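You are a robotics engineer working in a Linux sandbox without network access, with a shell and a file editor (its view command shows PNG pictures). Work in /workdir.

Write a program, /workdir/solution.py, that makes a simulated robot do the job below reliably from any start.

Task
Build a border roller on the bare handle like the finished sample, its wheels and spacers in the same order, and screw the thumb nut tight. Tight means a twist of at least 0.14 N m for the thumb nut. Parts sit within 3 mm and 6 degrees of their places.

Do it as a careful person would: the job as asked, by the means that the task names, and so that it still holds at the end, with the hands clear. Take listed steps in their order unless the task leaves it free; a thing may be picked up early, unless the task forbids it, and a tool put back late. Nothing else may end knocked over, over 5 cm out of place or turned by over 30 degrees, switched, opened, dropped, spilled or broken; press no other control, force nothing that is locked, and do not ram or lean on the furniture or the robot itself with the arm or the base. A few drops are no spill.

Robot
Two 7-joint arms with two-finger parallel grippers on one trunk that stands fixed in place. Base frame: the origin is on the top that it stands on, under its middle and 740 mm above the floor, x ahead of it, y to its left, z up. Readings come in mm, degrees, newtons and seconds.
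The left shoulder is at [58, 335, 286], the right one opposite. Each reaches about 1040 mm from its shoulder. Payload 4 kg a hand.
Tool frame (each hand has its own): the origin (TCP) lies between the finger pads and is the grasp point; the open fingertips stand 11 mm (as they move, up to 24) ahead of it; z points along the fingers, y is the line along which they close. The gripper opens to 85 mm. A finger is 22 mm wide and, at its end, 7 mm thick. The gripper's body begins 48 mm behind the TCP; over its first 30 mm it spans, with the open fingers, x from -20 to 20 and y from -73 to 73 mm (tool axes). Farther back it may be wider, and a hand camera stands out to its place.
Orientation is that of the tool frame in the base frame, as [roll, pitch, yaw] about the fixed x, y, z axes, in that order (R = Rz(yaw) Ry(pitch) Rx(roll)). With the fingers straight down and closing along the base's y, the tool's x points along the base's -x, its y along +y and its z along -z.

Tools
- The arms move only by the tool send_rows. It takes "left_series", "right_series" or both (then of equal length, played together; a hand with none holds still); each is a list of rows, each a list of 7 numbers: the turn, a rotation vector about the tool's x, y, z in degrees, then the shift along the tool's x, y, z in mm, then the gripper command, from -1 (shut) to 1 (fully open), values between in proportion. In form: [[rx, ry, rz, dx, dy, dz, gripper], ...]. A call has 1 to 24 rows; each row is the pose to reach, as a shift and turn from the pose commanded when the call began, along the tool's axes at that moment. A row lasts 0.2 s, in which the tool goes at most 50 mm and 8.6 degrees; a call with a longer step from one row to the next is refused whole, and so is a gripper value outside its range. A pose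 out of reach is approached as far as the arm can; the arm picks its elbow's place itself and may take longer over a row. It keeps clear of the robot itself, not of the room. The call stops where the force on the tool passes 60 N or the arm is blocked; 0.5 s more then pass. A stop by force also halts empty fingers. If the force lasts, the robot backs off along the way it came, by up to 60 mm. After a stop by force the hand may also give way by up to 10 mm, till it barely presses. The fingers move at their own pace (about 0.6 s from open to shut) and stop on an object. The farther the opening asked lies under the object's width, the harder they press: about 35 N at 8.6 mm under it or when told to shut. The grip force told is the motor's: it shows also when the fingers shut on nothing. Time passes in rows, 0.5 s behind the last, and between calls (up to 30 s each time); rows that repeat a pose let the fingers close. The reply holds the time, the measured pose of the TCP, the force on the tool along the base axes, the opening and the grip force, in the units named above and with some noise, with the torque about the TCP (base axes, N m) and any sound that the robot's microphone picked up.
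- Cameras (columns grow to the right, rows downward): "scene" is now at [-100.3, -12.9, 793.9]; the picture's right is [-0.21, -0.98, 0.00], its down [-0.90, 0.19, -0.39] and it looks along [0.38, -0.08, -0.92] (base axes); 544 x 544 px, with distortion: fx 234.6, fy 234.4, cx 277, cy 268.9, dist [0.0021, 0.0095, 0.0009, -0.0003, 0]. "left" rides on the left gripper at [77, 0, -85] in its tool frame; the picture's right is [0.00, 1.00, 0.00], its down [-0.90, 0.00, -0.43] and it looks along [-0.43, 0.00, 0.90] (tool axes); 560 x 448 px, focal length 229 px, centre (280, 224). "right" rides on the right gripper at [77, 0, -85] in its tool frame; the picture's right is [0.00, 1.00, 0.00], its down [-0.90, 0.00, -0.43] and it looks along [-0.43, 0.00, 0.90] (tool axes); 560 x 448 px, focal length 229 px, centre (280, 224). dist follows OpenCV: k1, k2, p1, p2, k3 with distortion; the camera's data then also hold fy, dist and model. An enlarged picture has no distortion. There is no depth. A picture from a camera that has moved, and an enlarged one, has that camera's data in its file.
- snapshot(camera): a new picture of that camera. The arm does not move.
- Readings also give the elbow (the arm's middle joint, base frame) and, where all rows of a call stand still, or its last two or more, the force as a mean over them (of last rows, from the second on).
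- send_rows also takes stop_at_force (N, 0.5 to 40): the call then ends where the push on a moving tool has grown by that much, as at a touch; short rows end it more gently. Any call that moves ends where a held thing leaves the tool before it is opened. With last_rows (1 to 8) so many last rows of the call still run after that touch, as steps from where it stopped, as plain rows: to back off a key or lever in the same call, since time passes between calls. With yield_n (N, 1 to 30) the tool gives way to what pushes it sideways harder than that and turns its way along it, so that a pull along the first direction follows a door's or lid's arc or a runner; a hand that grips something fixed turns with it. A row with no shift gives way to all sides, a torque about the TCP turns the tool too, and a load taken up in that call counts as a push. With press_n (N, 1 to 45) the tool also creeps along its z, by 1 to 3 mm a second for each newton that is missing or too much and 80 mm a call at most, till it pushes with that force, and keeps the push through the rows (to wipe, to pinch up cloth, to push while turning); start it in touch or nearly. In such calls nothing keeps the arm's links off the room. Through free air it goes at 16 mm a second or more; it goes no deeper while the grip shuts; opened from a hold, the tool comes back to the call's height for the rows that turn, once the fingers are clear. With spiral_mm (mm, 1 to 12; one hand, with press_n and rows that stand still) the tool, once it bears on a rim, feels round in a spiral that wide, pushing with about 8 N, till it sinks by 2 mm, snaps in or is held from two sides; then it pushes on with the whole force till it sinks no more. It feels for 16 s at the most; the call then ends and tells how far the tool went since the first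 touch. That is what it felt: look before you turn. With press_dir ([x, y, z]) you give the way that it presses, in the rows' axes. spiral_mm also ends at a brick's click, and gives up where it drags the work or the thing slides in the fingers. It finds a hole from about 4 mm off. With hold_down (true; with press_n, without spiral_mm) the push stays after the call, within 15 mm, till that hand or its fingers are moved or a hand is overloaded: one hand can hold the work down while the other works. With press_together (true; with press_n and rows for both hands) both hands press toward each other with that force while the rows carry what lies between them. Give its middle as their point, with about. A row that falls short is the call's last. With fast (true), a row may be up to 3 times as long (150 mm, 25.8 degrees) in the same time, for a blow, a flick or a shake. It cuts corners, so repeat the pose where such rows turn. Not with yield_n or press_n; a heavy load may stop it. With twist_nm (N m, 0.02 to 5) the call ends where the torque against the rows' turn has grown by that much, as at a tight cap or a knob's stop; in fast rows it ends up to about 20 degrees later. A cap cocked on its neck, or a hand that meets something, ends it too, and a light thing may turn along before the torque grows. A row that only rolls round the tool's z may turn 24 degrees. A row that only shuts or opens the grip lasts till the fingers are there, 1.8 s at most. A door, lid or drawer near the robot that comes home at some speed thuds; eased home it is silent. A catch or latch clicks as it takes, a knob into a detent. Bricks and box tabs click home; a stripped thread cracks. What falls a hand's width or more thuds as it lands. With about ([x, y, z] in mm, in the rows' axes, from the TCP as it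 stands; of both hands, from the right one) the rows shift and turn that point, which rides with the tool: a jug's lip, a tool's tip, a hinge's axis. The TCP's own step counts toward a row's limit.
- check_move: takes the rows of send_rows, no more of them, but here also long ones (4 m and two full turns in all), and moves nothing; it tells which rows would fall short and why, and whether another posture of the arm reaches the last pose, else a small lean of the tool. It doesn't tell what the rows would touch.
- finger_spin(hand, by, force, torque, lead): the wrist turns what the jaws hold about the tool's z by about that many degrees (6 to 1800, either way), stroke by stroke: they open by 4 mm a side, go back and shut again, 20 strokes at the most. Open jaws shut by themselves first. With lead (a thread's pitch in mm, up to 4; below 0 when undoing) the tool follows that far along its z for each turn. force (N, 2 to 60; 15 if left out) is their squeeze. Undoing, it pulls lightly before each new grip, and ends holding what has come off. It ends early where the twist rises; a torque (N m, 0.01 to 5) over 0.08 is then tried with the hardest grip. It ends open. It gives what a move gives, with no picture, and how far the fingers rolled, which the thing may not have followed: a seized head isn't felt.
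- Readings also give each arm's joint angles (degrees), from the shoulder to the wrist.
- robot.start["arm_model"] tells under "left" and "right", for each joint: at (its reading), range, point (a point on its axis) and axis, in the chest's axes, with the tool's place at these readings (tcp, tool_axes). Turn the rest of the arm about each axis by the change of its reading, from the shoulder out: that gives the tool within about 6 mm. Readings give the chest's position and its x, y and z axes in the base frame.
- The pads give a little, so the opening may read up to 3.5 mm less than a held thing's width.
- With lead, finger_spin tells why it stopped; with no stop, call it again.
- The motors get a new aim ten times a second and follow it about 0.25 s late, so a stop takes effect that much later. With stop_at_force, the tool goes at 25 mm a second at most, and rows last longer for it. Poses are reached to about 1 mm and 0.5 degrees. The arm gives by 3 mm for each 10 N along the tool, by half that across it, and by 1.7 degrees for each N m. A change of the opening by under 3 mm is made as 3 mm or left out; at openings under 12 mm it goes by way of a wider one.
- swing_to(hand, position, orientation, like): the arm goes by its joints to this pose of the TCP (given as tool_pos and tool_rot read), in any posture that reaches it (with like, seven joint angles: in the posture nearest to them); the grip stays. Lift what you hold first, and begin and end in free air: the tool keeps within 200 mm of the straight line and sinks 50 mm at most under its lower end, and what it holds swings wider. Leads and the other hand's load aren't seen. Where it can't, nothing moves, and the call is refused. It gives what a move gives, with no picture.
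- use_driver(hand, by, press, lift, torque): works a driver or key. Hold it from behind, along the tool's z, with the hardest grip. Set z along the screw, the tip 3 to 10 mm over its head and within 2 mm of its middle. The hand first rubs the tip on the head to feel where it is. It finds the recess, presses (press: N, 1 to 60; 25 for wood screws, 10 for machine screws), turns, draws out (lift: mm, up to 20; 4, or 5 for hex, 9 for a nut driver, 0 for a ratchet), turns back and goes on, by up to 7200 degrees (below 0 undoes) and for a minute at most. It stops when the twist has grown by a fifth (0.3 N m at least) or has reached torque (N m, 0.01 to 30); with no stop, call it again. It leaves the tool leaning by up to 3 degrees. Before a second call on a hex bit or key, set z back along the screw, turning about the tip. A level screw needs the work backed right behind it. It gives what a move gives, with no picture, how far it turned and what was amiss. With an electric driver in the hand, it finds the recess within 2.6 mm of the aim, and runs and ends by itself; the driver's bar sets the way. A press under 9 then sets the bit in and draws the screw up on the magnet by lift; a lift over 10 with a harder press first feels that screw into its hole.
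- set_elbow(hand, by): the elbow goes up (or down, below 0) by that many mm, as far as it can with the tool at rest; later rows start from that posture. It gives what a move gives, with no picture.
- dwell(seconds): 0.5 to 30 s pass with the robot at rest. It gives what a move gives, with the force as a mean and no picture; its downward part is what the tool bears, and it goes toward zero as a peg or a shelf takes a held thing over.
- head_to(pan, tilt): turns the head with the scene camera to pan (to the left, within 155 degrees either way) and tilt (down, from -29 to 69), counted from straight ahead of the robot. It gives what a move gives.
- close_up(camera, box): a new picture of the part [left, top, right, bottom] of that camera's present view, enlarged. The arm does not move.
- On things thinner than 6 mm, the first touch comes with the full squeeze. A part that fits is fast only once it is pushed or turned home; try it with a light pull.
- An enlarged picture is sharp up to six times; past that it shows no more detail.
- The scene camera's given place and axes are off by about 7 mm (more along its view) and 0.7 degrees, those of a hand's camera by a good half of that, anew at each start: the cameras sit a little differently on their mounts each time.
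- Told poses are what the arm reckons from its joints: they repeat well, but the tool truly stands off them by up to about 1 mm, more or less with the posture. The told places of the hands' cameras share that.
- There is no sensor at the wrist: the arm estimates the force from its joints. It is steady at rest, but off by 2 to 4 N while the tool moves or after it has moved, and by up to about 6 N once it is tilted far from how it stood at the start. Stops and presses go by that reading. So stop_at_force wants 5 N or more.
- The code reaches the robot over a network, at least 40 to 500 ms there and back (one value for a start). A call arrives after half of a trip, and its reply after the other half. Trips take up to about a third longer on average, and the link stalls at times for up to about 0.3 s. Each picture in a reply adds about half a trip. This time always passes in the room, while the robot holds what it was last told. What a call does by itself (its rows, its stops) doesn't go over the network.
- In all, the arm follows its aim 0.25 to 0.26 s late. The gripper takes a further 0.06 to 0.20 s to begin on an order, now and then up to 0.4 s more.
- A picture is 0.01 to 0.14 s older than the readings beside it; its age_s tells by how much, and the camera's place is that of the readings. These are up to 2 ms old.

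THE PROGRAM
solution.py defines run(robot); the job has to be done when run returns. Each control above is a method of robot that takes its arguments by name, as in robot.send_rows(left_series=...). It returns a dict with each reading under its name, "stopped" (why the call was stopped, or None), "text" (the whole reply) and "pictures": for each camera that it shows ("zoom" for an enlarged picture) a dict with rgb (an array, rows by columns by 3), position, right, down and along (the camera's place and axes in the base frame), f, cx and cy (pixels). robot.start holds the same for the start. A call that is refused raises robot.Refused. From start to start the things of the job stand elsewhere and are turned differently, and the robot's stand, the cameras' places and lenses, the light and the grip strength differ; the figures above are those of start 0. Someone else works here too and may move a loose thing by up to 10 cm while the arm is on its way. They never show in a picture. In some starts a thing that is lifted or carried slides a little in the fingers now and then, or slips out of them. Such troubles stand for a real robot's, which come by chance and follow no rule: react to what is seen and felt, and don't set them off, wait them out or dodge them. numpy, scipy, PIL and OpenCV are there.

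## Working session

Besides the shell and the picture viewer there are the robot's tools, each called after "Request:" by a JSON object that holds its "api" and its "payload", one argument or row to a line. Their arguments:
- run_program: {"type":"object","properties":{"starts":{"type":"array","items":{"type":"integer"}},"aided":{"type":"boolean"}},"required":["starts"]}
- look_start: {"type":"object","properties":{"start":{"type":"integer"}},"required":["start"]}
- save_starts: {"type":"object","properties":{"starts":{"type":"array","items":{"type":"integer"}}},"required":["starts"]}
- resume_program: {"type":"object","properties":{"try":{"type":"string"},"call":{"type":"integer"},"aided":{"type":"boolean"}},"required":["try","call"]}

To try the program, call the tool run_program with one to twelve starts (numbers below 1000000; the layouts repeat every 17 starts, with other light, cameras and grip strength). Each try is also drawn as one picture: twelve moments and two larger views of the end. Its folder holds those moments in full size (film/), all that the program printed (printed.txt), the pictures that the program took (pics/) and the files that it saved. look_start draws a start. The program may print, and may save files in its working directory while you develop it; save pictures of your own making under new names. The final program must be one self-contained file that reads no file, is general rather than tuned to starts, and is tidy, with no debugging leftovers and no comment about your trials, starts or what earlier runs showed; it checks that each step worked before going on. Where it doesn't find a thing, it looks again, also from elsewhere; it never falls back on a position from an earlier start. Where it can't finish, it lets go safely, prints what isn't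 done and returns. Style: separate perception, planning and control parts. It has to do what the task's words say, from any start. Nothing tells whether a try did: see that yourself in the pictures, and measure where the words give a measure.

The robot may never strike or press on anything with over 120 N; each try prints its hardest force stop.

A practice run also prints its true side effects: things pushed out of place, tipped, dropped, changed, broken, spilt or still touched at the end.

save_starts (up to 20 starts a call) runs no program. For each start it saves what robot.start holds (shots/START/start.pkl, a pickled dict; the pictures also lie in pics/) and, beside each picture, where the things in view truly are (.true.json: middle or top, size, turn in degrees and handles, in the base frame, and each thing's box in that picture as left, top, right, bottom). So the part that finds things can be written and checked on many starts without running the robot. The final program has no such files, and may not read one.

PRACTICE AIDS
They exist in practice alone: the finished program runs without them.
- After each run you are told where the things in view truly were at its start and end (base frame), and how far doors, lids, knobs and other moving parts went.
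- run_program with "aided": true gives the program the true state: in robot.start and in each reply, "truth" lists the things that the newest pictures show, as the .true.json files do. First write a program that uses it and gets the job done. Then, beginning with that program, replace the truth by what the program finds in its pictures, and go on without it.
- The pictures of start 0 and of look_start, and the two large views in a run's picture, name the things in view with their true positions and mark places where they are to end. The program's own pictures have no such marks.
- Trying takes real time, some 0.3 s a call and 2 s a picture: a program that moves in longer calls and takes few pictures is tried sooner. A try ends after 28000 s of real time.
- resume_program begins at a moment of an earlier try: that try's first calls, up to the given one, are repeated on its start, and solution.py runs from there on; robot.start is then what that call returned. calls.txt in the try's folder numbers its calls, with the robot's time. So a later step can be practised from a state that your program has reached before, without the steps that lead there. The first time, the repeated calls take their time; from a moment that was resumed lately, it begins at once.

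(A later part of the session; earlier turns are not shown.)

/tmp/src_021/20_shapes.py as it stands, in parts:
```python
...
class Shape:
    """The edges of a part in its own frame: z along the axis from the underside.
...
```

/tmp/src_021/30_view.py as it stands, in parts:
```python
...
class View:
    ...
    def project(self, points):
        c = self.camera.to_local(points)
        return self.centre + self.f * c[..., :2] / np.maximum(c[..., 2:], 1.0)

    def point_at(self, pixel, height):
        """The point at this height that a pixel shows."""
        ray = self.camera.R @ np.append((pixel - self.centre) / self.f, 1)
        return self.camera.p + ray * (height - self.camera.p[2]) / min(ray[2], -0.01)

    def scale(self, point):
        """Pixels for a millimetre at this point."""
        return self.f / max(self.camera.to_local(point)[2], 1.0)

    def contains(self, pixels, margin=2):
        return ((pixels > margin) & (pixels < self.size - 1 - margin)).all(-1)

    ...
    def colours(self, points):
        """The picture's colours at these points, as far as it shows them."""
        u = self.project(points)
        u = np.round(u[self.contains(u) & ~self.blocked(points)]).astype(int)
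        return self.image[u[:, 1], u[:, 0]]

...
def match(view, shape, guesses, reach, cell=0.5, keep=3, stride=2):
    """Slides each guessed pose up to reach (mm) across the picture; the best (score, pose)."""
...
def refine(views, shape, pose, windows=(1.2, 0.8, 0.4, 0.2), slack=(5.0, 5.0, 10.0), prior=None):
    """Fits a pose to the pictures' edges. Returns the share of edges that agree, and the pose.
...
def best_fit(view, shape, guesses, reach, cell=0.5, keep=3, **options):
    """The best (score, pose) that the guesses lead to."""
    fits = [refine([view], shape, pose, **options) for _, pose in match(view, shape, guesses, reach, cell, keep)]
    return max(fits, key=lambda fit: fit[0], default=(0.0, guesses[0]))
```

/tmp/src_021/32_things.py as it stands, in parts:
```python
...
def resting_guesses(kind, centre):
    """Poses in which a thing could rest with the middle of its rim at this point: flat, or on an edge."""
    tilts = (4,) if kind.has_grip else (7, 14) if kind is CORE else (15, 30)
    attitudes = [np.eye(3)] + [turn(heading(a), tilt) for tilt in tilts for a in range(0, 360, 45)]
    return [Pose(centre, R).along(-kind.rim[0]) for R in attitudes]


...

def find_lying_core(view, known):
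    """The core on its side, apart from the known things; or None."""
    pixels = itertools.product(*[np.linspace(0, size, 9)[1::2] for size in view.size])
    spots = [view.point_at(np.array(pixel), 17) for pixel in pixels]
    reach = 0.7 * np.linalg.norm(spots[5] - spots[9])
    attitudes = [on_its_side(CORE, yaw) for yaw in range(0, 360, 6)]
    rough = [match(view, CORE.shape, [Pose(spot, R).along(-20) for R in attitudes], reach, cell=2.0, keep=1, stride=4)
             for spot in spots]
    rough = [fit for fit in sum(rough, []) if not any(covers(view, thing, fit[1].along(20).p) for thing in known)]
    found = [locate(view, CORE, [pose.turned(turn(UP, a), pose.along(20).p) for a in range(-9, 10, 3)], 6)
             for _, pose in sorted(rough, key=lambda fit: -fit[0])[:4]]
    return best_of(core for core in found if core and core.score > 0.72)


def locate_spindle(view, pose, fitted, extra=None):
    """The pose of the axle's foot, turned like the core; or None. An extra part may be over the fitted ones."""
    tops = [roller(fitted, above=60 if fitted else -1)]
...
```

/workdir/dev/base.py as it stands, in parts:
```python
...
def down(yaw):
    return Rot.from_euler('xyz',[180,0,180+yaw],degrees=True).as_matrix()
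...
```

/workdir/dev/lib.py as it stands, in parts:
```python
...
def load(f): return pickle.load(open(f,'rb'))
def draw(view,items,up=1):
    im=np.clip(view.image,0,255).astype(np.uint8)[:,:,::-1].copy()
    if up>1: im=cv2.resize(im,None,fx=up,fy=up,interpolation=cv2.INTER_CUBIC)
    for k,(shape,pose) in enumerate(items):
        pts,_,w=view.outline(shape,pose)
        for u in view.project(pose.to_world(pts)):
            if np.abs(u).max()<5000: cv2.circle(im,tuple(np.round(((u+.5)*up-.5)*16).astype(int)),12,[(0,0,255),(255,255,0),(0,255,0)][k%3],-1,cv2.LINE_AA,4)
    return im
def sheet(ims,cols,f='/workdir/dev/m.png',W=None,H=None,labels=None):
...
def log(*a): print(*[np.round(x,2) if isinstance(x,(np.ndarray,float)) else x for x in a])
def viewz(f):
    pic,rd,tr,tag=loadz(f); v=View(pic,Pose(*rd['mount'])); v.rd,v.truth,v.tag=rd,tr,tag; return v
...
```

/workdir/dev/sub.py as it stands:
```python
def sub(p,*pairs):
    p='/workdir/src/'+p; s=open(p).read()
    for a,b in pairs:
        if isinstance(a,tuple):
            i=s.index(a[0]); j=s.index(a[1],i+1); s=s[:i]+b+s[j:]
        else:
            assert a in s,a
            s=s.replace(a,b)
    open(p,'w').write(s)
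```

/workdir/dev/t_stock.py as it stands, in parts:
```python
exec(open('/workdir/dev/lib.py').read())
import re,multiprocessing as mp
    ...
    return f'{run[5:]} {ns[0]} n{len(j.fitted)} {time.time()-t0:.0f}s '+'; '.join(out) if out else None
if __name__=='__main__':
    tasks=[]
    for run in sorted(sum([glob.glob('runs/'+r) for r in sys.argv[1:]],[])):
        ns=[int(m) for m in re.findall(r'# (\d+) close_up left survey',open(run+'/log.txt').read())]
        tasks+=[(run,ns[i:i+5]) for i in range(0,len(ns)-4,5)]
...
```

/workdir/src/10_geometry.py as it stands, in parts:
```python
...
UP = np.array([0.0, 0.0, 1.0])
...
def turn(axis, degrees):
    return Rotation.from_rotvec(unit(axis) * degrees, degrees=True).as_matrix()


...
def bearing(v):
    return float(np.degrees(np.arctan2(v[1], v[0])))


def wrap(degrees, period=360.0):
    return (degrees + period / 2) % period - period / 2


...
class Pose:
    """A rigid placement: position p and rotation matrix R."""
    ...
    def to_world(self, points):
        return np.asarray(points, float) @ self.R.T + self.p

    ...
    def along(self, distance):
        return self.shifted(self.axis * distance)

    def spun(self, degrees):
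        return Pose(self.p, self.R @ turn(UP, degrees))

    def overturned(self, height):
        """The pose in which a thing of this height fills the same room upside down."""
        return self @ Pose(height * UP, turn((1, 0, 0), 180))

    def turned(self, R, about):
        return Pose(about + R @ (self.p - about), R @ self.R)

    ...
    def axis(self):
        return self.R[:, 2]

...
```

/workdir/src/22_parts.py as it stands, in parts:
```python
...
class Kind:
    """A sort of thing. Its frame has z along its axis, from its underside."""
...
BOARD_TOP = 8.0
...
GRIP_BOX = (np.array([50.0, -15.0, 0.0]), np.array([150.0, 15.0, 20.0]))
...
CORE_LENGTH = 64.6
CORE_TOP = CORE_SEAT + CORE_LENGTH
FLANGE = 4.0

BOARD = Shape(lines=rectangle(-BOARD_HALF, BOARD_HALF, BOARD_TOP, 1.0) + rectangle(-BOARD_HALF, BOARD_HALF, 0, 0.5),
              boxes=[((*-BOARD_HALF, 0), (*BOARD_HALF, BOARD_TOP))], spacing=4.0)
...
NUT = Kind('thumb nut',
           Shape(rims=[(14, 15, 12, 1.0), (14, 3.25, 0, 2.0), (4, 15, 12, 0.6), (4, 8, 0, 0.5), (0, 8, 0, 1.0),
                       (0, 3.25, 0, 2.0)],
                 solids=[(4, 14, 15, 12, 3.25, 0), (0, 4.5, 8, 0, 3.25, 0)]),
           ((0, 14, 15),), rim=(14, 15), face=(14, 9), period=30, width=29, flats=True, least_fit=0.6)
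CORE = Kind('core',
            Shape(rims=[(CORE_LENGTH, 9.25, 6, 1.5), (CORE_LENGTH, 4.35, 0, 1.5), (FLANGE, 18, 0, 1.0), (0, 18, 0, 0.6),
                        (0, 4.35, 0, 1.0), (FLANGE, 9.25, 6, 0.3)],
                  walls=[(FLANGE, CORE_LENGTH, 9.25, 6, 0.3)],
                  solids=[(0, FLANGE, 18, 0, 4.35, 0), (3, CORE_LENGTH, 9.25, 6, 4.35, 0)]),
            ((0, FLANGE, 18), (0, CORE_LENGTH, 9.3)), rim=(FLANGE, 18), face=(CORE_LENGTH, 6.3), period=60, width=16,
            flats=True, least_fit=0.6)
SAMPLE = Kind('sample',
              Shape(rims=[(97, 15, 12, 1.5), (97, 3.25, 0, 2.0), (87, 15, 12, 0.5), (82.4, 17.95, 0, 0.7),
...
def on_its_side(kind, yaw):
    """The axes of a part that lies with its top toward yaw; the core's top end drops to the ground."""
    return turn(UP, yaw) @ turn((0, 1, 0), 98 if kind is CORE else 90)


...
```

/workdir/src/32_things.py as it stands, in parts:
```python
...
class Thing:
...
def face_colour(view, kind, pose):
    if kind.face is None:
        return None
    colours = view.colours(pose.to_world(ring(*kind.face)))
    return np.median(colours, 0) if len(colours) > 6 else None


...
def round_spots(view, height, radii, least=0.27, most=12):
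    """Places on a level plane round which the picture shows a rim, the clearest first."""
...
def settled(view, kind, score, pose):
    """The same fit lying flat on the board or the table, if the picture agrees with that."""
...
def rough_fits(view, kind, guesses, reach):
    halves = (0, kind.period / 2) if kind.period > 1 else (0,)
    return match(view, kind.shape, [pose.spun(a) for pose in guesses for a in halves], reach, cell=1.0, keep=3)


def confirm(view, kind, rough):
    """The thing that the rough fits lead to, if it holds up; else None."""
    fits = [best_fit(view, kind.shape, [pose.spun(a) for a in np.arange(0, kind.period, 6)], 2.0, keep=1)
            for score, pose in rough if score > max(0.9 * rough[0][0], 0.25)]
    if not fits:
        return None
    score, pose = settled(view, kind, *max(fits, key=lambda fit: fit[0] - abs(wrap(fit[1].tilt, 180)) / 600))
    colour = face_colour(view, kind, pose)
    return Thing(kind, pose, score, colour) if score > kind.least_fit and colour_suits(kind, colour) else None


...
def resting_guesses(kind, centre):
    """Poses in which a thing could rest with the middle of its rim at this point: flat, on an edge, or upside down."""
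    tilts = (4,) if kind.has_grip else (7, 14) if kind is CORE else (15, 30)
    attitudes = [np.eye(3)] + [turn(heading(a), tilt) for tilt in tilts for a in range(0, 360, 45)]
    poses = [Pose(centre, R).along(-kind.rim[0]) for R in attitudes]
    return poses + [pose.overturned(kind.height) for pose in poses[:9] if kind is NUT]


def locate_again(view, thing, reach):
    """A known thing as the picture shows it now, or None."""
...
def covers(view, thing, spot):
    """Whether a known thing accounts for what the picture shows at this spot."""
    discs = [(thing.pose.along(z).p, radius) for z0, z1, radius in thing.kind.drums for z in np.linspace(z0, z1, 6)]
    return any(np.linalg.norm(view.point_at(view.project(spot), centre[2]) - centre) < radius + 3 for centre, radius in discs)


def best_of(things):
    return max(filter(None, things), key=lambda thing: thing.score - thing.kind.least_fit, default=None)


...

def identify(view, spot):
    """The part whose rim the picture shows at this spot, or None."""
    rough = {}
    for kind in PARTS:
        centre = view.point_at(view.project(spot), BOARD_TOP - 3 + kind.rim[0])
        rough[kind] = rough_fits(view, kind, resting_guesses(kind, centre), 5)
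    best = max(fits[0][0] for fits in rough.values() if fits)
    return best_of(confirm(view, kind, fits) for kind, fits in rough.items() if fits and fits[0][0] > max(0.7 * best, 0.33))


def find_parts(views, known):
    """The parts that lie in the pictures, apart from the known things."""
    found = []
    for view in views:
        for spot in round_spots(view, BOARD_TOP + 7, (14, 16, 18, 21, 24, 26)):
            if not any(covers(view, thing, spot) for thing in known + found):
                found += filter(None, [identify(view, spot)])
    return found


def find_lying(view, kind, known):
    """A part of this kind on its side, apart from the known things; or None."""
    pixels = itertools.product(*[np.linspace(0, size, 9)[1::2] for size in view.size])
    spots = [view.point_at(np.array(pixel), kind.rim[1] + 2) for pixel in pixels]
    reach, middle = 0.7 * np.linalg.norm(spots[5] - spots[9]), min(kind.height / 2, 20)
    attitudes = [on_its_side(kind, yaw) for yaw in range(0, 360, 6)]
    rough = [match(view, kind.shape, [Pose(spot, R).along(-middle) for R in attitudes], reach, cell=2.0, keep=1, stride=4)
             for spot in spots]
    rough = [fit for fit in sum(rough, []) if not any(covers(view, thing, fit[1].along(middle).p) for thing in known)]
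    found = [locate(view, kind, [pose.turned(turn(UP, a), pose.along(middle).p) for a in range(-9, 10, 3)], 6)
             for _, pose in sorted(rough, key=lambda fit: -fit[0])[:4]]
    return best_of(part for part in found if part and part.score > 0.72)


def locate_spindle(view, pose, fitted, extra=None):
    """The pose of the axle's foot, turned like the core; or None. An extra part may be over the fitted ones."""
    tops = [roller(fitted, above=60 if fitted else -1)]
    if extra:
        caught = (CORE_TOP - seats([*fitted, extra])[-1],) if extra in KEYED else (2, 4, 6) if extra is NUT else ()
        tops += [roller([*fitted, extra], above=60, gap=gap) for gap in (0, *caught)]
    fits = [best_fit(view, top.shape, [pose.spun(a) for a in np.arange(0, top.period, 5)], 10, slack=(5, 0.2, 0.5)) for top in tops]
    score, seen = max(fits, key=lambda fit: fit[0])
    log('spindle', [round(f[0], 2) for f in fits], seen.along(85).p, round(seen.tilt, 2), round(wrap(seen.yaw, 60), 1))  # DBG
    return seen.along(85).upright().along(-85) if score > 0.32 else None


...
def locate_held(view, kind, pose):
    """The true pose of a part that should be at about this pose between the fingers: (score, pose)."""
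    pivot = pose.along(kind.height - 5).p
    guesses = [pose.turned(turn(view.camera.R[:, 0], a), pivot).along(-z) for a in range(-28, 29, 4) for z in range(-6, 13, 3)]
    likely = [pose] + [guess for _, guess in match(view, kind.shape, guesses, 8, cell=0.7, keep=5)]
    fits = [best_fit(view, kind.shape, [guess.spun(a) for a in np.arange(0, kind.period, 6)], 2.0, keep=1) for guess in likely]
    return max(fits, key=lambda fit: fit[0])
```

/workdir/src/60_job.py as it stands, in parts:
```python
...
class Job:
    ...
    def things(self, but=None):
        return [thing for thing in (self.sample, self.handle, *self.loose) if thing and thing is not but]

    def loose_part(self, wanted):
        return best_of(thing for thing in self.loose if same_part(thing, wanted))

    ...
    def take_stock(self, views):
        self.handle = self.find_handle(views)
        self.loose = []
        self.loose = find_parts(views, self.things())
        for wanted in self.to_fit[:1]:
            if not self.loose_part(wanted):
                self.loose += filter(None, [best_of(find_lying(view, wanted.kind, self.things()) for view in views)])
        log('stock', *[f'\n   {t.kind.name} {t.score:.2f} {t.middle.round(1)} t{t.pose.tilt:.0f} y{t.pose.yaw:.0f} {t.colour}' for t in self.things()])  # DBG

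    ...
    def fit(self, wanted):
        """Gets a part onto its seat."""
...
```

```bash
cd /workdir; cat > /tmp/t.py <<'E'
exec(open('/workdir/dev/lib.py').read())
ims=[];lb=[]
for n,p in ((396,[616.86,564.43,17.19]),(443,[274.22,114.16,15.9]),(481,[483.06,307.49,15.12]),(504,[570.48,330.56,18.04])):
    import re
    ns=[int(m) for m in re.findall(r'# (\d+) close_up left survey',open('runs/022_start6/log.txt').read())]
    i=ns.index(n)
    for k in ns[i:i+5]:
        v=viewz(f'runs/022_start6/z{k:04d}.pkl')
        t=find_lying(v,NUT,[])
        if t and np.linalg.norm(t.middle-p)<10:
            u=v.project(t.middle).astype(int); im=draw(v,[(NUT.shape,t.pose)],3); im=cv2.copyMakeBorder(im,200,200,200,200,0)
            ims.append(im[u[1]*3:u[1]*3+400,u[0]*3:u[0]*3+400]); lb.append(f'{k} {t.score:.2f}')
sheet(ims,4,labels=lb)
E
python3 /tmp/t.py
```

```text
(no output)
```

View /workdir/dev/m.png

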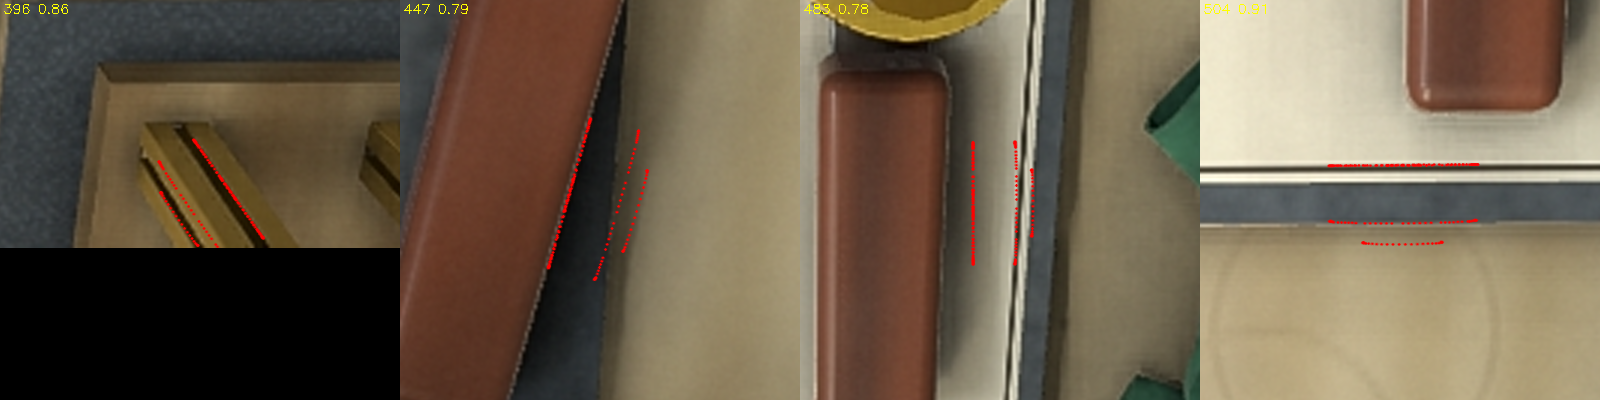

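```bash
cd /workdir; cat > /tmp/e4.py <<'E'
import sys; sys.path.insert(0,'dev')
from sub import sub
old=open('/tmp/src_021/32_things.py').read()
core=old[old.index('def find_lying_core'):old.index('def locate_spindle')]
sub('32_things.py',
(("def find_lying(","def locate_spindle"),core),
("def identify(view, spot):","def identify(view, spot, floor):"),
("BOARD_TOP - 3 + kind.rim[0])\n        rough[kind]","floor + kind.rim[0])\n        rough[kind]"),
('''def find_parts(views, known):
    """The parts that lie in the pictures, apart from the known things."""''','''def find_parts(views, known, floor=BOARD_TOP - 3):
    """The parts that rest at about this height in the pictures, apart from the known things."""'''),
("round_spots(view, BOARD_TOP + 7, (14","round_spots(view, floor + 10, (14"),
("[identify(view, spot)]","[identify(view, spot, floor)]"))
sub('60_job.py',
(("        for wanted in self.to_fit[:1]:\n            if not self.loose_part","        log('stock'"),'''        wanted = self.to_fit[0]
        if wanted.kind is CORE and not self.loose_part(wanted):
            self.loose += filter(None, [best_of(find_lying_core(view, self.things()) for view in views)])
        if not self.loose_part(wanted):    # it may rest on something
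            self.loose += find_parts(views, self.things(), floor=BOARD_TOP + GRIP_BOX[1][2])
'''))
E
python3 /tmp/e4.py
cat > /tmp/t.py <<'E'
exec(open('/workdir/dev/t_stock.py').read().split("if __name__")[0])
T=[]
for run,firsts in (('021_start13',[5]),('022_start22',[80,93,103,113]),('022_start6',[321,396,443]),('022_start19',[74,87])):
    run='runs/'+run
    ns=[int(m) for m in re.findall(r'# (\d+) close_up left survey',open(run+'/log.txt').read())]
    T+=[(run,ns[ns.index(f):ns.index(f)+5]) for f in firsts]
with mp.Pool(2) as p:
    for t,r in zip(T,p.imap(job,T)): print(t[0],t[1][0],r,flush=True)
E
export OMP_NUM_THREADS=1 OPENBLAS_NUM_THREADS=1; python3 /tmp/t.py; python3 dev/show.py '00(7[4-9]|8[0-2]|8[7-9]|9[0-5]) survey' 5 380 022_start19
```

```text
runs/021_start13 5 021_start13 5 n0 18s off roller core 2.5 tilt 98 vs 98 s0.87; off green pattern wheel 3.7 tilt 0 vs 14 s0.80
runs/022_start22 80 None
runs/022_start22 93 None
runs/022_start22 103 022_start22 103 n0 14s off roller core 22.3 tilt 0 vs 0 s0.60
runs/022_start22 113 022_start22 113 n0 23s MISS thumb nut [358.0, -117.0, 7.0] t0
runs/022_start6 321 022_start6 321 n7 27s off thumb nut 1.5 tilt 0 vs 180 s0.90
runs/022_start6 396 None
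runs/022_start6 443 None
runs/022_start19 74 022_start19 74 n0 23s MISS roller core [350.0, 30.0, 21.0] t98
runs/022_start19 87 022_start19 87 n0 23s MISS roller core [350.0, 30.0, 21.0] t98
```

View /workdir/dev/m.png

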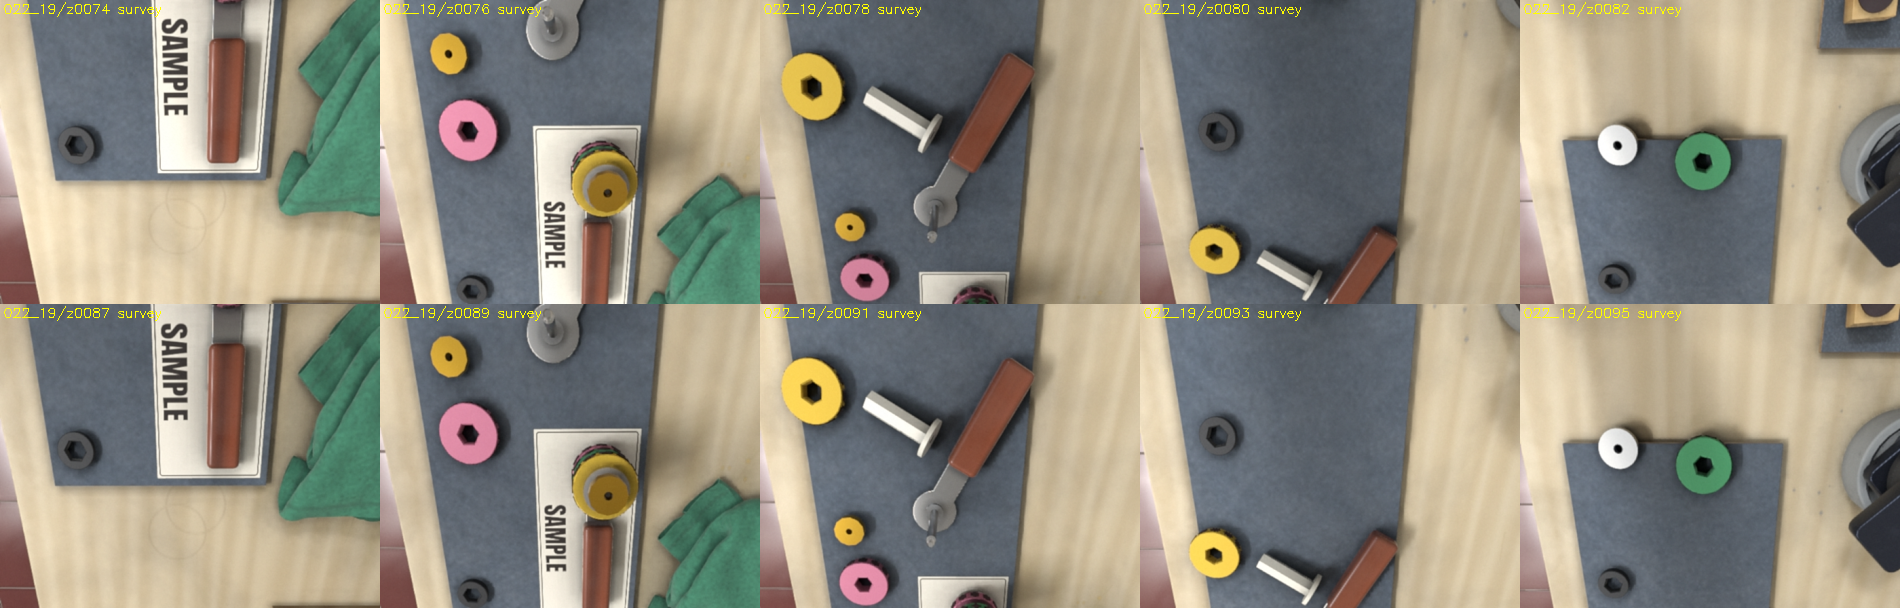

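```bash
cd /workdir; cat > /tmp/t.py <<'E'
exec(open('/workdir/dev/lib.py').read())
ims=[];lb=[]
for f in ('022_start19/z0078','022_start19/z0080'):
    view=viewz(f'runs/{f}.pkl'); tr=[t for t in view.truth if 'core' in t['name']][0]; print(tr)
    pixels = itertools.product(*[np.linspace(0, size, 9)[1::2] for size in view.size])
    spots = [view.point_at(np.array(pixel), 17) for pixel in pixels]
    reach = 0.7 * np.linalg.norm(spots[5] - spots[9])
    attitudes = [on_its_side(CORE, yaw) for yaw in range(0, 360, 6)]
    rough = [match(view, CORE.shape, [Pose(spot, R).along(-20) for R in attitudes], reach, cell=2.0, keep=1, stride=4) for spot in spots]
    rough=sorted(sum(rough,[]),key=lambda f:-f[0])
    for s,pose in rough[:8]:
        guesses=[pose.turned(turn(UP, a), pose.along(20).p) for a in range(-9, 10, 3)]
        r=rough_fits(view,CORE,guesses,6)
        fits = [best_fit(view, CORE.shape, [p.spun(a) for a in np.arange(0, 60, 6)], 2.0, keep=1) for sc, p in r]
        print(round(s,2),pose.along(32).p,round(bearing(pose.axis)),[round(x[0],2) for x in r],[(round(x[0],2),face_colour(view,CORE,x[1])) for x in fits])
    ims.append(draw(view,[(CORE.shape,p) for s,p in rough[:3]],2))
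sheet(ims,2,W=900,H=720)
E
python3 /tmp/t.py
```

```text
{'name': 'roller core', 'centre': [350.0, 30.0, 21.0], 'size': [36.0, 36.0, 65.0], 'yaw': 23.0, 'tilt': 98, 'foot_top_z': [-8.0, 51.0]}
0.47 [349.46  30.5   15.33] -78 [0.47, 0.44, 0.42] [(0.7, array([245.5, 241. , 229. ], dtype=float32)), (0.7, array([245.5, 241. , 229. ], dtype=float32)), (0.7, array([245.5, 241. , 229. ], dtype=float32))]
0.44 [332.07  53.29  15.33] -72 [0.44, 0.43, 0.41] [(0.64, array([79. , 78.5, 77.5], dtype=float32)), (0.59, array([63.5, 64.5, 64. ], dtype=float32)), (0.63, array([50.5, 55. , 60. ], dtype=float32))]
0.44 [354.41  34.22  15.33] -72 [0.44, 0.42, 0.42] [(0.7, array([245.5, 241. , 229. ], dtype=float32)), (0.7, array([245.5, 241. , 229. ], dtype=float32)), (0.7, array([245.5, 241. , 229. ], dtype=float32))]
0.43 [336.11 142.24  15.33] -36 [0.36, 0.36, 0.36] [(0.36, array([59. , 64.5, 70.5], dtype=float32)), (0.6, array([50. , 54.5, 59. ], dtype=float32)), (0.6, array([51. , 56. , 59.5], dtype=float32))]
0.43 [323.35  47.01  15.33] -66 [0.38, 0.37, 0.37] [(0.57, array([76., 83., 91.], dtype=float32)), (0.65, array([49. , 53. , 58.5], dtype=float32)), (0.59, array([59., 64., 70.], dtype=float32))]
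0.4 [512.1  110.73  15.33] 132 [0.34, 0.33, 0.32] [(0.39, array([102.5,  59.5,  71.5], dtype=float32)), (0.29, array([110.5,  68. ,  81. ], dtype=float32)), (0.4, array([102.5,  59.5,  71.5], dtype=float32))]
0.4 [406.19 209.94  15.33] -42 [0.45, 0.44, 0.43] [(0.45, array([183. , 176.5, 167. ], dtype=float32)), (0.45, array([183. , 176.5, 167. ], dtype=float32)), (0.52, array([182. , 175.5, 165. ], dtype=float32))]
0.37 [352.54  24.76  15.33] 102 [0.32, 0.31, 0.31] [(0.37, array([224.5, 221. , 208.5], dtype=float32)), (0.37, array([224., 219., 208.], dtype=float32)), (0.36, array([224.5, 221. , 208.5], dtype=float32))]
{'name': 'roller core', 'centre': [350.0, 30.0, 21.0], 'size': [36.0, 36.0, 65.0], 'yaw': 23.0, 'tilt': 98, 'foot_top_z': [-8.0, 51.0]}
0.46 [354.42  35.4   15.33] -66 [0.48, 0.46, 0.41] [(0.66, array([169. , 167. , 158.5], dtype=float32)), (0.67, array([169. , 167. , 158.5], dtype=float32)), (0.65, array([169. , 167. , 158.5], dtype=float32))]
0.4 [209.3   15.96  15.33] -36 [0.34, 0.34, 0.32] [(0.42, array([78. , 83.5, 91. ], dtype=float32)), (0.43, array([78., 84., 91.], dtype=float32)), (0.3, array([80., 86., 93.], dtype=float32))]
0.37 [281.42  37.47  15.33] -84 [0.22, 0.22, 0.2] [(0.19, array([82. , 89.5, 97. ], dtype=float32)), (0.18, array([ 85.,  91., 100.], dtype=float32)), (0.2, array([84., 91., 98.], dtype=float32))]
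0.36 [300.07 110.16  15.33] -42 [0.35, 0.35, 0.34] [(0.43, array([68. , 45.5, 42. ], dtype=float32)), (0.43, array([65.5, 44.5, 42.5], dtype=float32)), (0.38, array([79., 50., 42.], dtype=float32))]
0.35 [135.69 -56.3   15.33] -48 [0.34, 0.33, 0.32] [(0.39, array([77., 83., 91.], dtype=float32)), (0.39, array([77. , 83.5, 91. ], dtype=float32)), (0.39, array([77. , 83.5, 90. ], dtype=float32))]
0.34 [207.96  14.4   15.33] -36 [0.34, 0.34, 0.32] [(0.43, array([78. , 84.5, 92. ], dtype=float32)), (0.43, array([78., 84., 91.], dtype=float32)), (0.3, array([79. , 86. , 93.5], dtype=float32))]
0.34 [376.53 -40.47  15.33] 120 [0.3, 0.3, 0.29] [(0.28, array([65.5, 72. , 78.5], dtype=float32)), (0.27, array([68.5, 74.5, 82. ], dtype=float32)), (0.25, array([62. , 67.5, 73.5], dtype=float32))]
0.32 [411.96 -93.9   15.33] 114 [0.31, 0.31, 0.3] [(0.34, array([193. , 166. , 106.5], dtype=float32)), (0.34, array([177., 163., 109.], dtype=float32)), (0.34, array([168. , 144.5, 106.5], dtype=float32))]
```

View /workdir/dev/m.png

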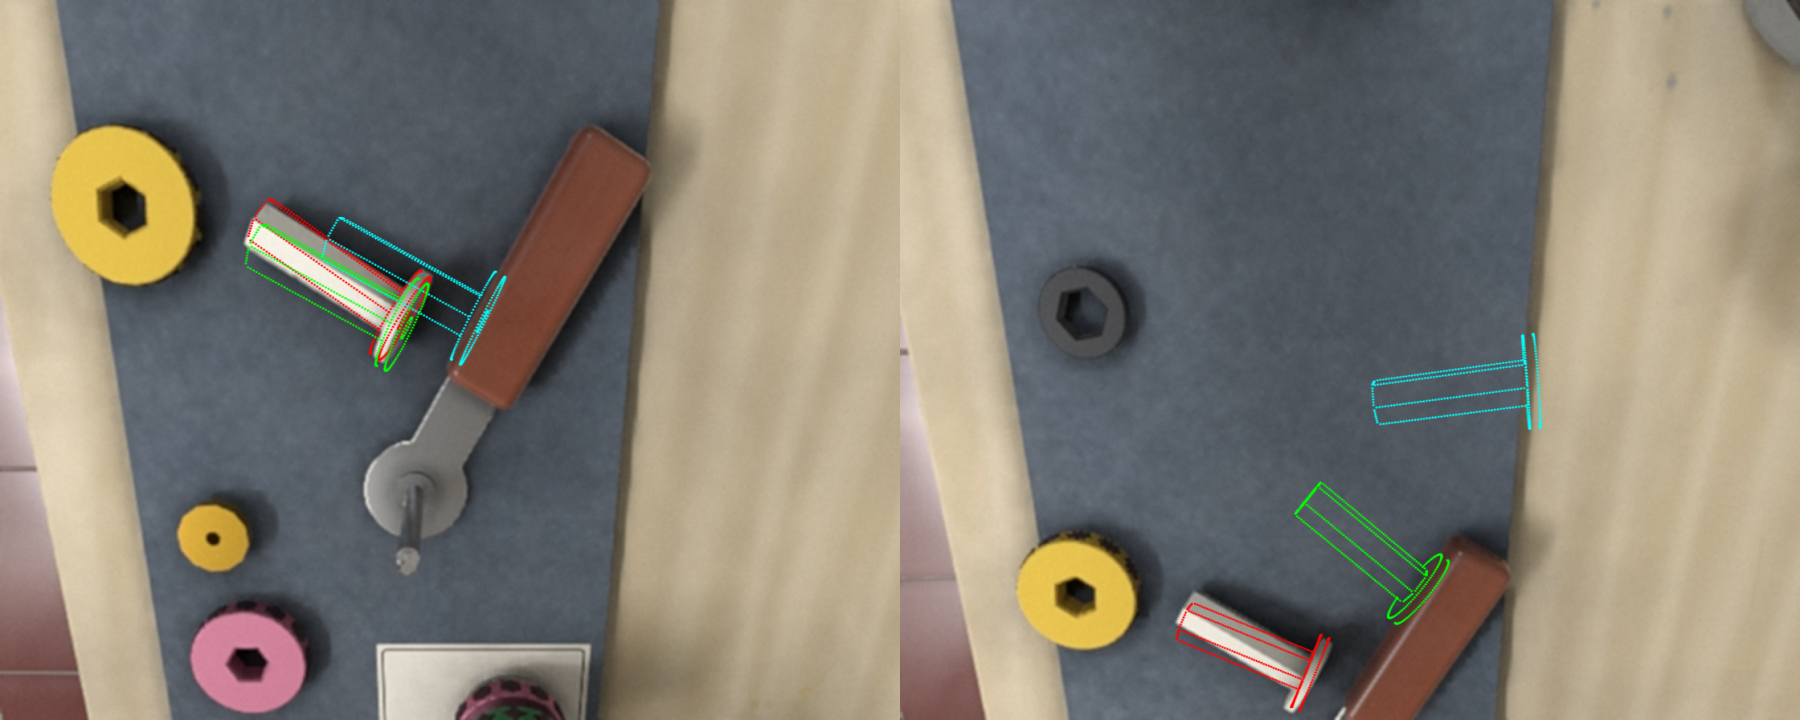

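```bash
cd /workdir; cat > /tmp/t.py <<'E'
exec(open('/workdir/dev/lib.py').read())
import re,random,multiprocessing as mp
SIDE=Shape(rims=[(CORE_LENGTH, 9.25, 6, 1.0), (FLANGE, 18, 0, 0.7), (0, 18, 0, 0.7)], walls=[(FLANGE, CORE_LENGTH, 9.25, 6, 1.0)], solids=CORE.shape.solids)
LONG=Shape(walls=[(FLANGE, CORE_LENGTH, 9.25, 6, 1.0)], solids=CORE.shape.solids)
def one(f):
    view=viewz(f); tr=[t for t in view.truth if t['name']=='roller core' and 60<t.get('tilt',0)<120]
    t0=time.time()
    pixels = itertools.product(*[np.linspace(0, size, 9)[1::2] for size in view.size])
    spots = [view.point_at(np.array(pixel), 19) for pixel in pixels]
    reach = 0.7 * np.linalg.norm(spots[5] - spots[9])
    attitudes = [on_its_side(CORE, yaw) for yaw in range(0, 360, 6)]
    rough = [match(view, SIDE, [Pose(spot, R).along(-20) for R in attitudes], reach, cell=2.0, keep=1, stride=4) for spot in spots]
    rough=sorted(sum(rough,[]),key=lambda f:-f[0]); out=[]
    for k,(s,pose) in enumerate(rough[:5]):
        guesses=[pose.turned(turn(UP, a), pose.along(20).p).spun(b) for a in range(-9, 10, 3) for b in (0,20,40)]
        s2,p=best_fit(view,SIDE,guesses,6,cell=0.7)
        s3,p3=refine([view],CORE.shape,p,windows=(0.4,0.2))
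        good=bool(tr) and np.linalg.norm((p.along(32).p-tr[0]['centre'])[:2])<7
        c=view.colours(p.to_world([[0,0,z] for z in range(15,60,3)])); 
        out.append((good,k,round(s,2),round(s2,2),round(s3,2),np.median(c,0) if len(c) else None))
    inview=bool(tr) and view.contains(view.project(np.array(tr[0]['centre'])),25*view.scale(np.array(tr[0]['centre'])))
    return f,inview,out,time.time()-t0
pos=[];neg=[]
for run in sorted(glob.glob('runs/02[12]_*')+glob.glob('runs/020_start1')):
    for m in re.findall(r'# (\d+) close_up left survey',open(run+'/log.txt').read()):
        f=f'{run}/z{int(m):04d}.pkl'; tr=load(f)[2]
        (pos if [t for t in tr if t['name']=='roller core' and 60<t.get('tilt',0)<120] else neg).append(f)
random.seed(0); neg=random.sample(neg,110); print(len(pos))
bad=[]
with mp.Pool(2) as p:
    for f,inview,out,dt in p.imap(one,pos+neg):
        g=[o for o in out if o[0]]
        if inview or g: print(f[5:],inview,max(g,key=lambda o:o[3]) if g else None,round(dt,1))
        bad+=[(o[3],f[5:],o) for o in out if not o[0]]
for b in sorted(bad,key=lambda b:-b[0])[:14]: print(b)
E
export OMP_NUM_THREADS=1 OPENBLAS_NUM_THREADS=1; python3 /tmp/t.py | sed 's/array//; s/, dtype=float32//'
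```

```text
40
020_start1/z0009.pkl False (True, 2, 0.41, 0.72, 0.76, ([201., 195., 182.])) 1.2
020_start1/z0011.pkl True (True, 0, 0.49, 0.8, 0.85, ([182., 177., 165.])) 1.1
020_start1/z0056.pkl True (True, 0, 0.51, 0.87, 0.83, ([166., 162., 149.])) 1.1
021_start1/z0009.pkl False (True, 2, 0.41, 0.73, 0.78, ([200., 195., 181.])) 1.2
021_start1/z0011.pkl True (True, 0, 0.47, 0.82, 0.86, ([181., 176., 164.])) 1.1
021_start1/z0055.pkl True (True, 0, 0.52, 0.88, 0.84, ([170., 164., 151.])) 1.1
021_start13/z0011.pkl True None 1.0
022_start19/z0078.pkl True (True, 0, 0.52, 0.75, 0.73, ([244., 240., 227.])) 1.2
022_start19/z0080.pkl True (True, 0, 0.52, 0.77, 0.69, ([153., 150., 140.])) 1.1
022_start19/z0091.pkl True (True, 0, 0.52, 0.75, 0.73, ([255., 255., 248.])) 1.2
022_start19/z0093.pkl True (True, 0, 0.53, 0.78, 0.7, ([170., 167., 156.])) 1.2
022_start19/z0101.pkl False (True, 0, 0.42, 0.85, 0.82, ([255., 255., 255.])) 1.1
022_start19/z0103.pkl True (True, 0, 0.53, 0.82, 0.81, ([222., 218., 206.])) 1.1
(0.87, '021_start13/z0011.pkl', (False, 0, 0.47, 0.87, 0.87, ([222., 212., 194.])))
(0.87, '021_start13/z0011.pkl', (False, 1, 0.41, 0.87, 0.87, ([222., 212., 194.])))
(0.87, '021_start13/z0011.pkl', (False, 2, 0.41, 0.87, 0.87, ([222., 212., 194.])))
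(0.87, '021_start13/z0011.pkl', (False, 3, 0.38, 0.87, 0.87, ([222., 212., 194.])))
(0.67, '022_start19/z0005.pkl', (False, 4, 0.43, 0.67, 0.43, ([ 94., 102., 110.])))
(0.66, '022_start19/z0087.pkl', (False, 3, 0.46, 0.66, 0.47, ([ 89.,  96., 105.])))
(0.66, '022_start19/z0392.pkl', (False, 4, 0.44, 0.66, 0.45, ([ 86.,  93., 101.])))
(0.66, '022_start19/z0472.pkl', (False, 3, 0.44, 0.66, 0.46, ([ 91.,  98., 107.])))
(0.65, '021_start13/z0005.pkl', (False, 2, 0.47, 0.65, 0.43, ([ 94.,  99., 106.])))
(0.65, '022_start19/z0074.pkl', (False, 3, 0.45, 0.65, 0.44, ([ 98., 105., 114.])))
(0.65, '022_start19/z0148.pkl', (False, 3, 0.44, 0.65, 0.44, ([ 87.,  95., 103.])))
(0.64, '022_start22/z0209.pkl', (False, 3, 0.45, 0.64, 0.5, ([220., 213., 195.])))
(0.64, '022_start19/z0392.pkl', (False, 3, 0.46, 0.64, 0.5, ([215., 211., 198.])))
(0.64, '021_start0/z0232.pkl', (False, 3, 0.44, 0.64, 0.68, ([127., 122., 112.])))
```

```bash
cd /workdir; cat > /tmp/e5.py <<'E'
import sys; sys.path.insert(0,'dev')
from sub import sub
sub('22_parts.py',
("""SAMPLE = Kind(""","""CORE_FROM_THE_SIDE = Shape(rims=[(CORE_LENGTH, 9.25, 6, 1.0), (FLANGE, 18, 0, 0.7), (0, 18, 0, 0.7)],
                           walls=[(FLANGE, CORE_LENGTH, 9.25, 6, 1.0)], solids=CORE.shape.solids)
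SAMPLE = Kind("""))
sub('32_things.py',
(("def find_lying_core","def locate_spindle"),'''def find_lying_core(view, known):
    """The core on its side, apart from the known things; or None."""
    pixels = itertools.product(*[np.linspace(0, size, 9)[1::2] for size in view.size])
    spots = [view.point_at(np.array(pixel), 19) for pixel in pixels]
    reach = 0.7 * np.linalg.norm(spots[5] - spots[9])
    attitudes = [on_its_side(CORE, yaw) for yaw in range(0, 360, 6)]
    rough = [fit for spot in spots for fit in match(view, CORE_FROM_THE_SIDE, [Pose(spot, R).along(-20) for R in attitudes],
                                                    reach, cell=2.0, keep=1, stride=4)
             if not any(covers(view, thing, fit[1].along(20).p) for thing in known)]
    fits = [best_fit(view, CORE_FROM_THE_SIDE, [pose.turned(turn(UP, a), pose.along(20).p).spun(b)
                                                for a in range(-9, 10, 3) for b in (0, 20, 40)], 6, cell=0.7)
            for _, pose in sorted(rough, key=lambda fit: -fit[0])[:5]]
    return best_of(confirm(view, CORE, [fit]) for fit in fits if fit[0] > 0.69)


'''))
E
python3 /tmp/e5.py
cat > /tmp/t.py <<'E'
exec(open('/workdir/dev/t_stock.py').read().split("if __name__")[0])
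T=[]
for run,firsts in (('021_start13',[5]),('021_start1',[5,49]),('022_start19',[74,87,97])):
    run='runs/'+run
    ns=[int(m) for m in re.findall(r'# (\d+) close_up left survey',open(run+'/log.txt').read())]
    T+=[(run,ns[ns.index(f):ns.index(f)+5]) for f in firsts]
with mp.Pool(2) as p:
    for t,r in zip(T,p.imap(job,T)): print(t[0],t[1][0],r,flush=True)
# flipped nut
for n in (313,334,336,364):
    v=viewz(f'runs/022_start6/z{n:04d}.pkl'); t=[t for t in v.truth if t['name']=='thumb nut'][0]
    th=Thing(NUT,Pose(np.array(t['centre'])+[2,-2,-7]))
    s=locate_again(v,th,10); print(n,v.tag,t['centre'],t['tilt'],s and (round(s.score,2),s.middle,round(s.pose.tilt,1)))
E
export OMP_NUM_THREADS=1 OPENBLAS_NUM_THREADS=1; python3 /tmp/t.py
cat > dev/t_again.py <<'E'
# every close look at a nut: is it seen the right way up?
exec(open('/workdir/dev/lib.py').read())
import re
for run in sorted(sum([glob.glob('runs/'+r) for r in sys.argv[1:]],[])):
    out=[]
    for m in re.findall(r'# (\d+) close_up left again thumb',open(run+'/log.txt').read()):
        v=viewz(f'{run}/z{int(m):04d}.pkl'); t=[t for t in v.truth if t['name']=='thumb nut']
        if not t: continue
        t=t[0]; s=locate_again(v,Thing(NUT,Pose(np.array(t['centre'])+[2,-2,-7])),10)
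        out.append(f"{t['tilt']}:{s and (round(s.score,2),round(s.pose.tilt))}")
    print(run,*out)
E
python3 dev/t_again.py '02[12]_*'
```

```text
runs/021_start13 5 021_start13 5 n0 18s off roller core 2.7 tilt 98 vs 98 s0.87; off green pattern wheel 3.7 tilt 0 vs 14 s0.80
runs/021_start1 5 021_start1 5 n0 17s off roller core 1.7 tilt 98 vs 98 s0.86
runs/021_start1 49 021_start1 49 n0 17s off roller core 3.3 tilt 98 vs 98 s0.83
runs/022_start19 74 022_start19 74 n0 18s off roller core 4.0 tilt 98 vs 98 s0.73
runs/022_start19 87 022_start19 87 n0 18s off roller core 3.8 tilt 98 vs 98 s0.73
runs/022_start19 97 022_start19 97 n0 17s off roller core 4.7 tilt 99 vs 98 s0.81; off thumb nut 2.5 tilt 17 vs 0 s0.80
313 again thumb nut [448.0, 88.0, 15.0] 0 (0.97, array([447.47,  88.69,  16.27]), 0.2)
334 again thumb nut [419.0, 117.0, 15.0] 180 (0.73, array([418.87, 117.52,  11.89]), 0.1)
336 again thumb nut [419.0, 117.0, 15.0] 180 (0.85, array([419.01, 117.53,  15.63]), 179.9)
364 held thumb nut [420.0, 118.0, 47.0] 180 (0.84, array([420.25, 118.44,  47.4 ]), 179.9)
runs/021_start0 0:(0.94, 0) 0:(0.95, 0)
runs/021_start1 0:(0.92, 0) 0:(0.92, 0)
runs/021_start10 0:(0.93, 0) 0:(0.94, 0) 0:(0.93, 0) 0:(0.96, 0)
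runs/021_start13 0:(0.94, 0) 0:(0.96, 0)
runs/021_start14 0:(0.92, 0) 0:(0.93, 0)
runs/021_start15 0:(0.92, 0) 0:(0.94, 0)
runs/021_start2 0:(0.92, 0) 0:(0.93, 0)
runs/021_start3 12:(0.89, 12) 12:(0.92, 12)
runs/021_start5 0:(0.94, 0) 0:(0.96, 0)
runs/021_start7 0:(0.88, 0) 0:(0.93, 0)
runs/021_start8 0:(0.88, 0) 0:(0.91, 0)
runs/021_start9 35:(0.93, 36) 35:(0.88, 35) 0:(0.88, 0) 0:(0.93, 0)
runs/022_start11 0:(0.91, 0) 0:(0.93, 0) 0:(0.91, 0) 0:(0.94, 0) 0:(0.91, 0) 0:(0.94, 0) 0:(0.93, 0) 0:(0.96, 0) 0:(0.91, 0) 0:(0.94, 0)
runs/022_start12 0:(0.88, 1) 0:(0.93, 0) 0:(0.87, 0) 0:(0.91, 0) 0:(0.88, 0) 0:(0.91, 0)
runs/022_start16 0:(0.91, 0) 0:(0.94, 0) 0:(0.9, 0) 0:(0.94, 0) 0:(0.9, 0) 0:(0.94, 0)
runs/022_start19 0:(0.9, 0) 0:(0.94, 0) 0:(0.9, 0) 0:(0.95, 0) 0:(0.89, 0) 0:(0.93, 0)
runs/022_start22
runs/022_start6 0:(0.94, 0) 0:(0.97, 0) 180:(0.73, 0) 180:(0.85, 180) 180:(0.73, 0) 180:(0.83, 180) 180:(0.66, 0) 180:(0.75, 0)
```

```bash
cd /workdir; cat > /tmp/e6.py <<'E'
import sys; sys.path.insert(0,'dev')
from sub import sub
sub('32_things.py',
("""flat, on an edge, or upside down.""","""flat, or on an edge."""),
("""    poses = [Pose(centre, R).along(-kind.rim[0]) for R in attitudes]
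    return poses + [pose.overturned(kind.height) for pose in poses[:9] if kind is NUT]
""","""    return [Pose(centre, R).along(-kind.rim[0]) for R in attitudes]
"""),
(("    fits = [best_fit(view, kind.shape, [pose.spun(a) for a in np.arange(0, kind.period, 6)], 2.0, keep=1)\n            for score, pose in rough","    colour = face_colour(view, kind, pose)\n    return Thing"),
'''    fits = [fine_fit(view, kind, pose) for score, pose in rough if score > max(0.9 * rough[0][0], 0.25)]
    if not fits:
        return None
    score, pose = max(fits, key=lambda fit: fit[0] - abs(wrap(fit[1].tilt, 180)) / 600)
    if kind is NUT and not pose.lying:    # only its boss tells which way up it is
        score, pose = max((score, pose), fine_fit(view, kind, pose.overturned(NUT.height + BOSS)), key=lambda fit: fit[0])
    score, pose = settled(view, kind, score, pose)
'''),
("def confirm(view",'''def fine_fit(view, kind, pose):
    """The best (score, pose) near a pose, however the thing is turned about its axis."""
    return best_fit(view, kind.shape, [pose.spun(a) for a in np.arange(0, kind.period, 6)], 2.0, keep=1)


def confirm(view'''),
("""    fits = [best_fit(view, kind.shape, [guess.spun(a) for a in np.arange(0, kind.period, 6)], 2.0, keep=1) for guess in likely]
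    return max(fits, key=lambda fit: fit[0])""","""    return max((fine_fit(view, kind, guess) for guess in likely), key=lambda fit: fit[0])"""))
sub('22_parts.py',
("FLANGE = 4.0\n","FLANGE = 4.0\nBOSS = 4.0\n"),
("""(4, 15, 12, 0.6), (4, 8, 0, 0.5), (0, 8, 0, 1.0),
                       (0, 3.25, 0, 2.0)],
                 solids=[(4, 14, 15, 12, 3.25, 0), (0, 4.5, 8, 0, 3.25, 0)]),""","""(BOSS, 15, 12, 0.6), (BOSS, 8, 0, 0.5),
                       (0, 8, 0, 1.0), (0, 3.25, 0, 2.0)],
                 solids=[(BOSS, 14, 15, 12, 3.25, 0), (0, BOSS + 1, 8, 0, 3.25, 0)]),"""))
E
python3 /tmp/e6.py
cat > /tmp/t.py <<'E'
exec(open('/workdir/dev/lib.py').read())
import re
ims=[];lb=[]
run='runs/022_start6'
for m in re.findall(r'# (\d+) close_up left (?:again thumb|survey)',open(run+'/log.txt').read()):
    if not 300<int(m)<400: continue
    v=viewz(f'{run}/z{int(m):04d}.pkl'); t=[t for t in v.truth if t['name']=='thumb nut']
    if not t or t[0]['centre'][2]>30: continue
    t=t[0]; p=Pose(np.array(t['centre'])-[0,0,7])
    a=max([fine_fit(v,NUT,r[1]) for r in rough_fits(v,NUT,resting_guesses(NUT,p.along(14).p),5)],key=lambda f:f[0])
    b=fine_fit(v,NUT,a[1].overturned(18))
    print(m,v.tag,t['tilt'],round(a[0],2),round(b[0],2),a[1].p,b[1].p,round(b[1].tilt))
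    if 'again' in v.tag and t['tilt']: ims+=[draw(v,[(NUT.shape,b[1])])]
sheet(ims,4,W=450,H=360)
E
python3 /tmp/t.py; python3 dev/t_again.py '02[12]_*' | tr ' ' '\n' | grep -E "^180|180\)" | tr '\n' ' '
```

```text
311 again thumb nut 0 0.62 0.49 [453.47  90.14   8.14] [447.63  88.62  24.19] 159
313 again thumb nut 0 0.97 0.45 [447.49  88.71   9.28] [447.44  88.66  27.29] 180
321 survey 180 0.0 0.0 [427.41 108.11   9.88] [418.82 105.54  25.46] 150
323 survey 180 0.89 0.87 [419.26 116.67   7.53] [418.72 118.66  24.66] 174
325 survey 180 0.73 0.71 [418.19 117.88   7.85] [418.16 117.77  25.3 ] 179
327 survey 180 0.0 0.0 [419.88 106.81   8.48] [416.09  99.78  25.86] 165
329 survey 180 0.0 0.0 [421.11 107.77   9.88] [413.82  96.75  25.46] 150
334 again thumb nut 180 0.74 0.84 [418.88 117.52   4.92] [418.85 117.59  22.74] 180
336 again thumb nut 180 0.74 0.85 [419.07 117.43   4.76] [419.03 117.53  22.65] 180
344 survey 180 0.0 0.0 [428.44 109.15   9.88] [419.85 106.59  25.46] 150
346 survey 180 0.9 0.86 [419.91 117.28   7.43] [419.69 119.27  24.33] 174
348 survey 180 0.74 0.73 [418.73 118.85   7.71] [418.51 118.72  25.32] 180
350 survey 180 0.0 0.0 [421.07 109.1    8.48] [417.29 102.05  25.86] 165
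352 survey 180 0.0 0.0 [422.09 108.75   9.88] [414.79  97.73  25.46] 150
357 again thumb nut 180 0.73 0.82 [419.7  118.55   4.97] [419.7  118.63  22.83] 180
359 again thumb nut 180 0.74 0.83 [419.55 118.59   4.88] [419.54 118.65  22.8 ] 180
370 again thumb nut 180 0.66 0.81 [337.47  12.75   5.2 ] [337.39  12.91  22.92] 180
372 again thumb nut 180 0.75 0.79 [337.16  12.63   4.9 ] [337.18  12.69  22.83] 180
180:(0.85, 180) 180:(0.85, 180) 180:(0.82, 180) 180:(0.83, 180) 180:(0.81, 180) 180:(0.79, 180) 
```

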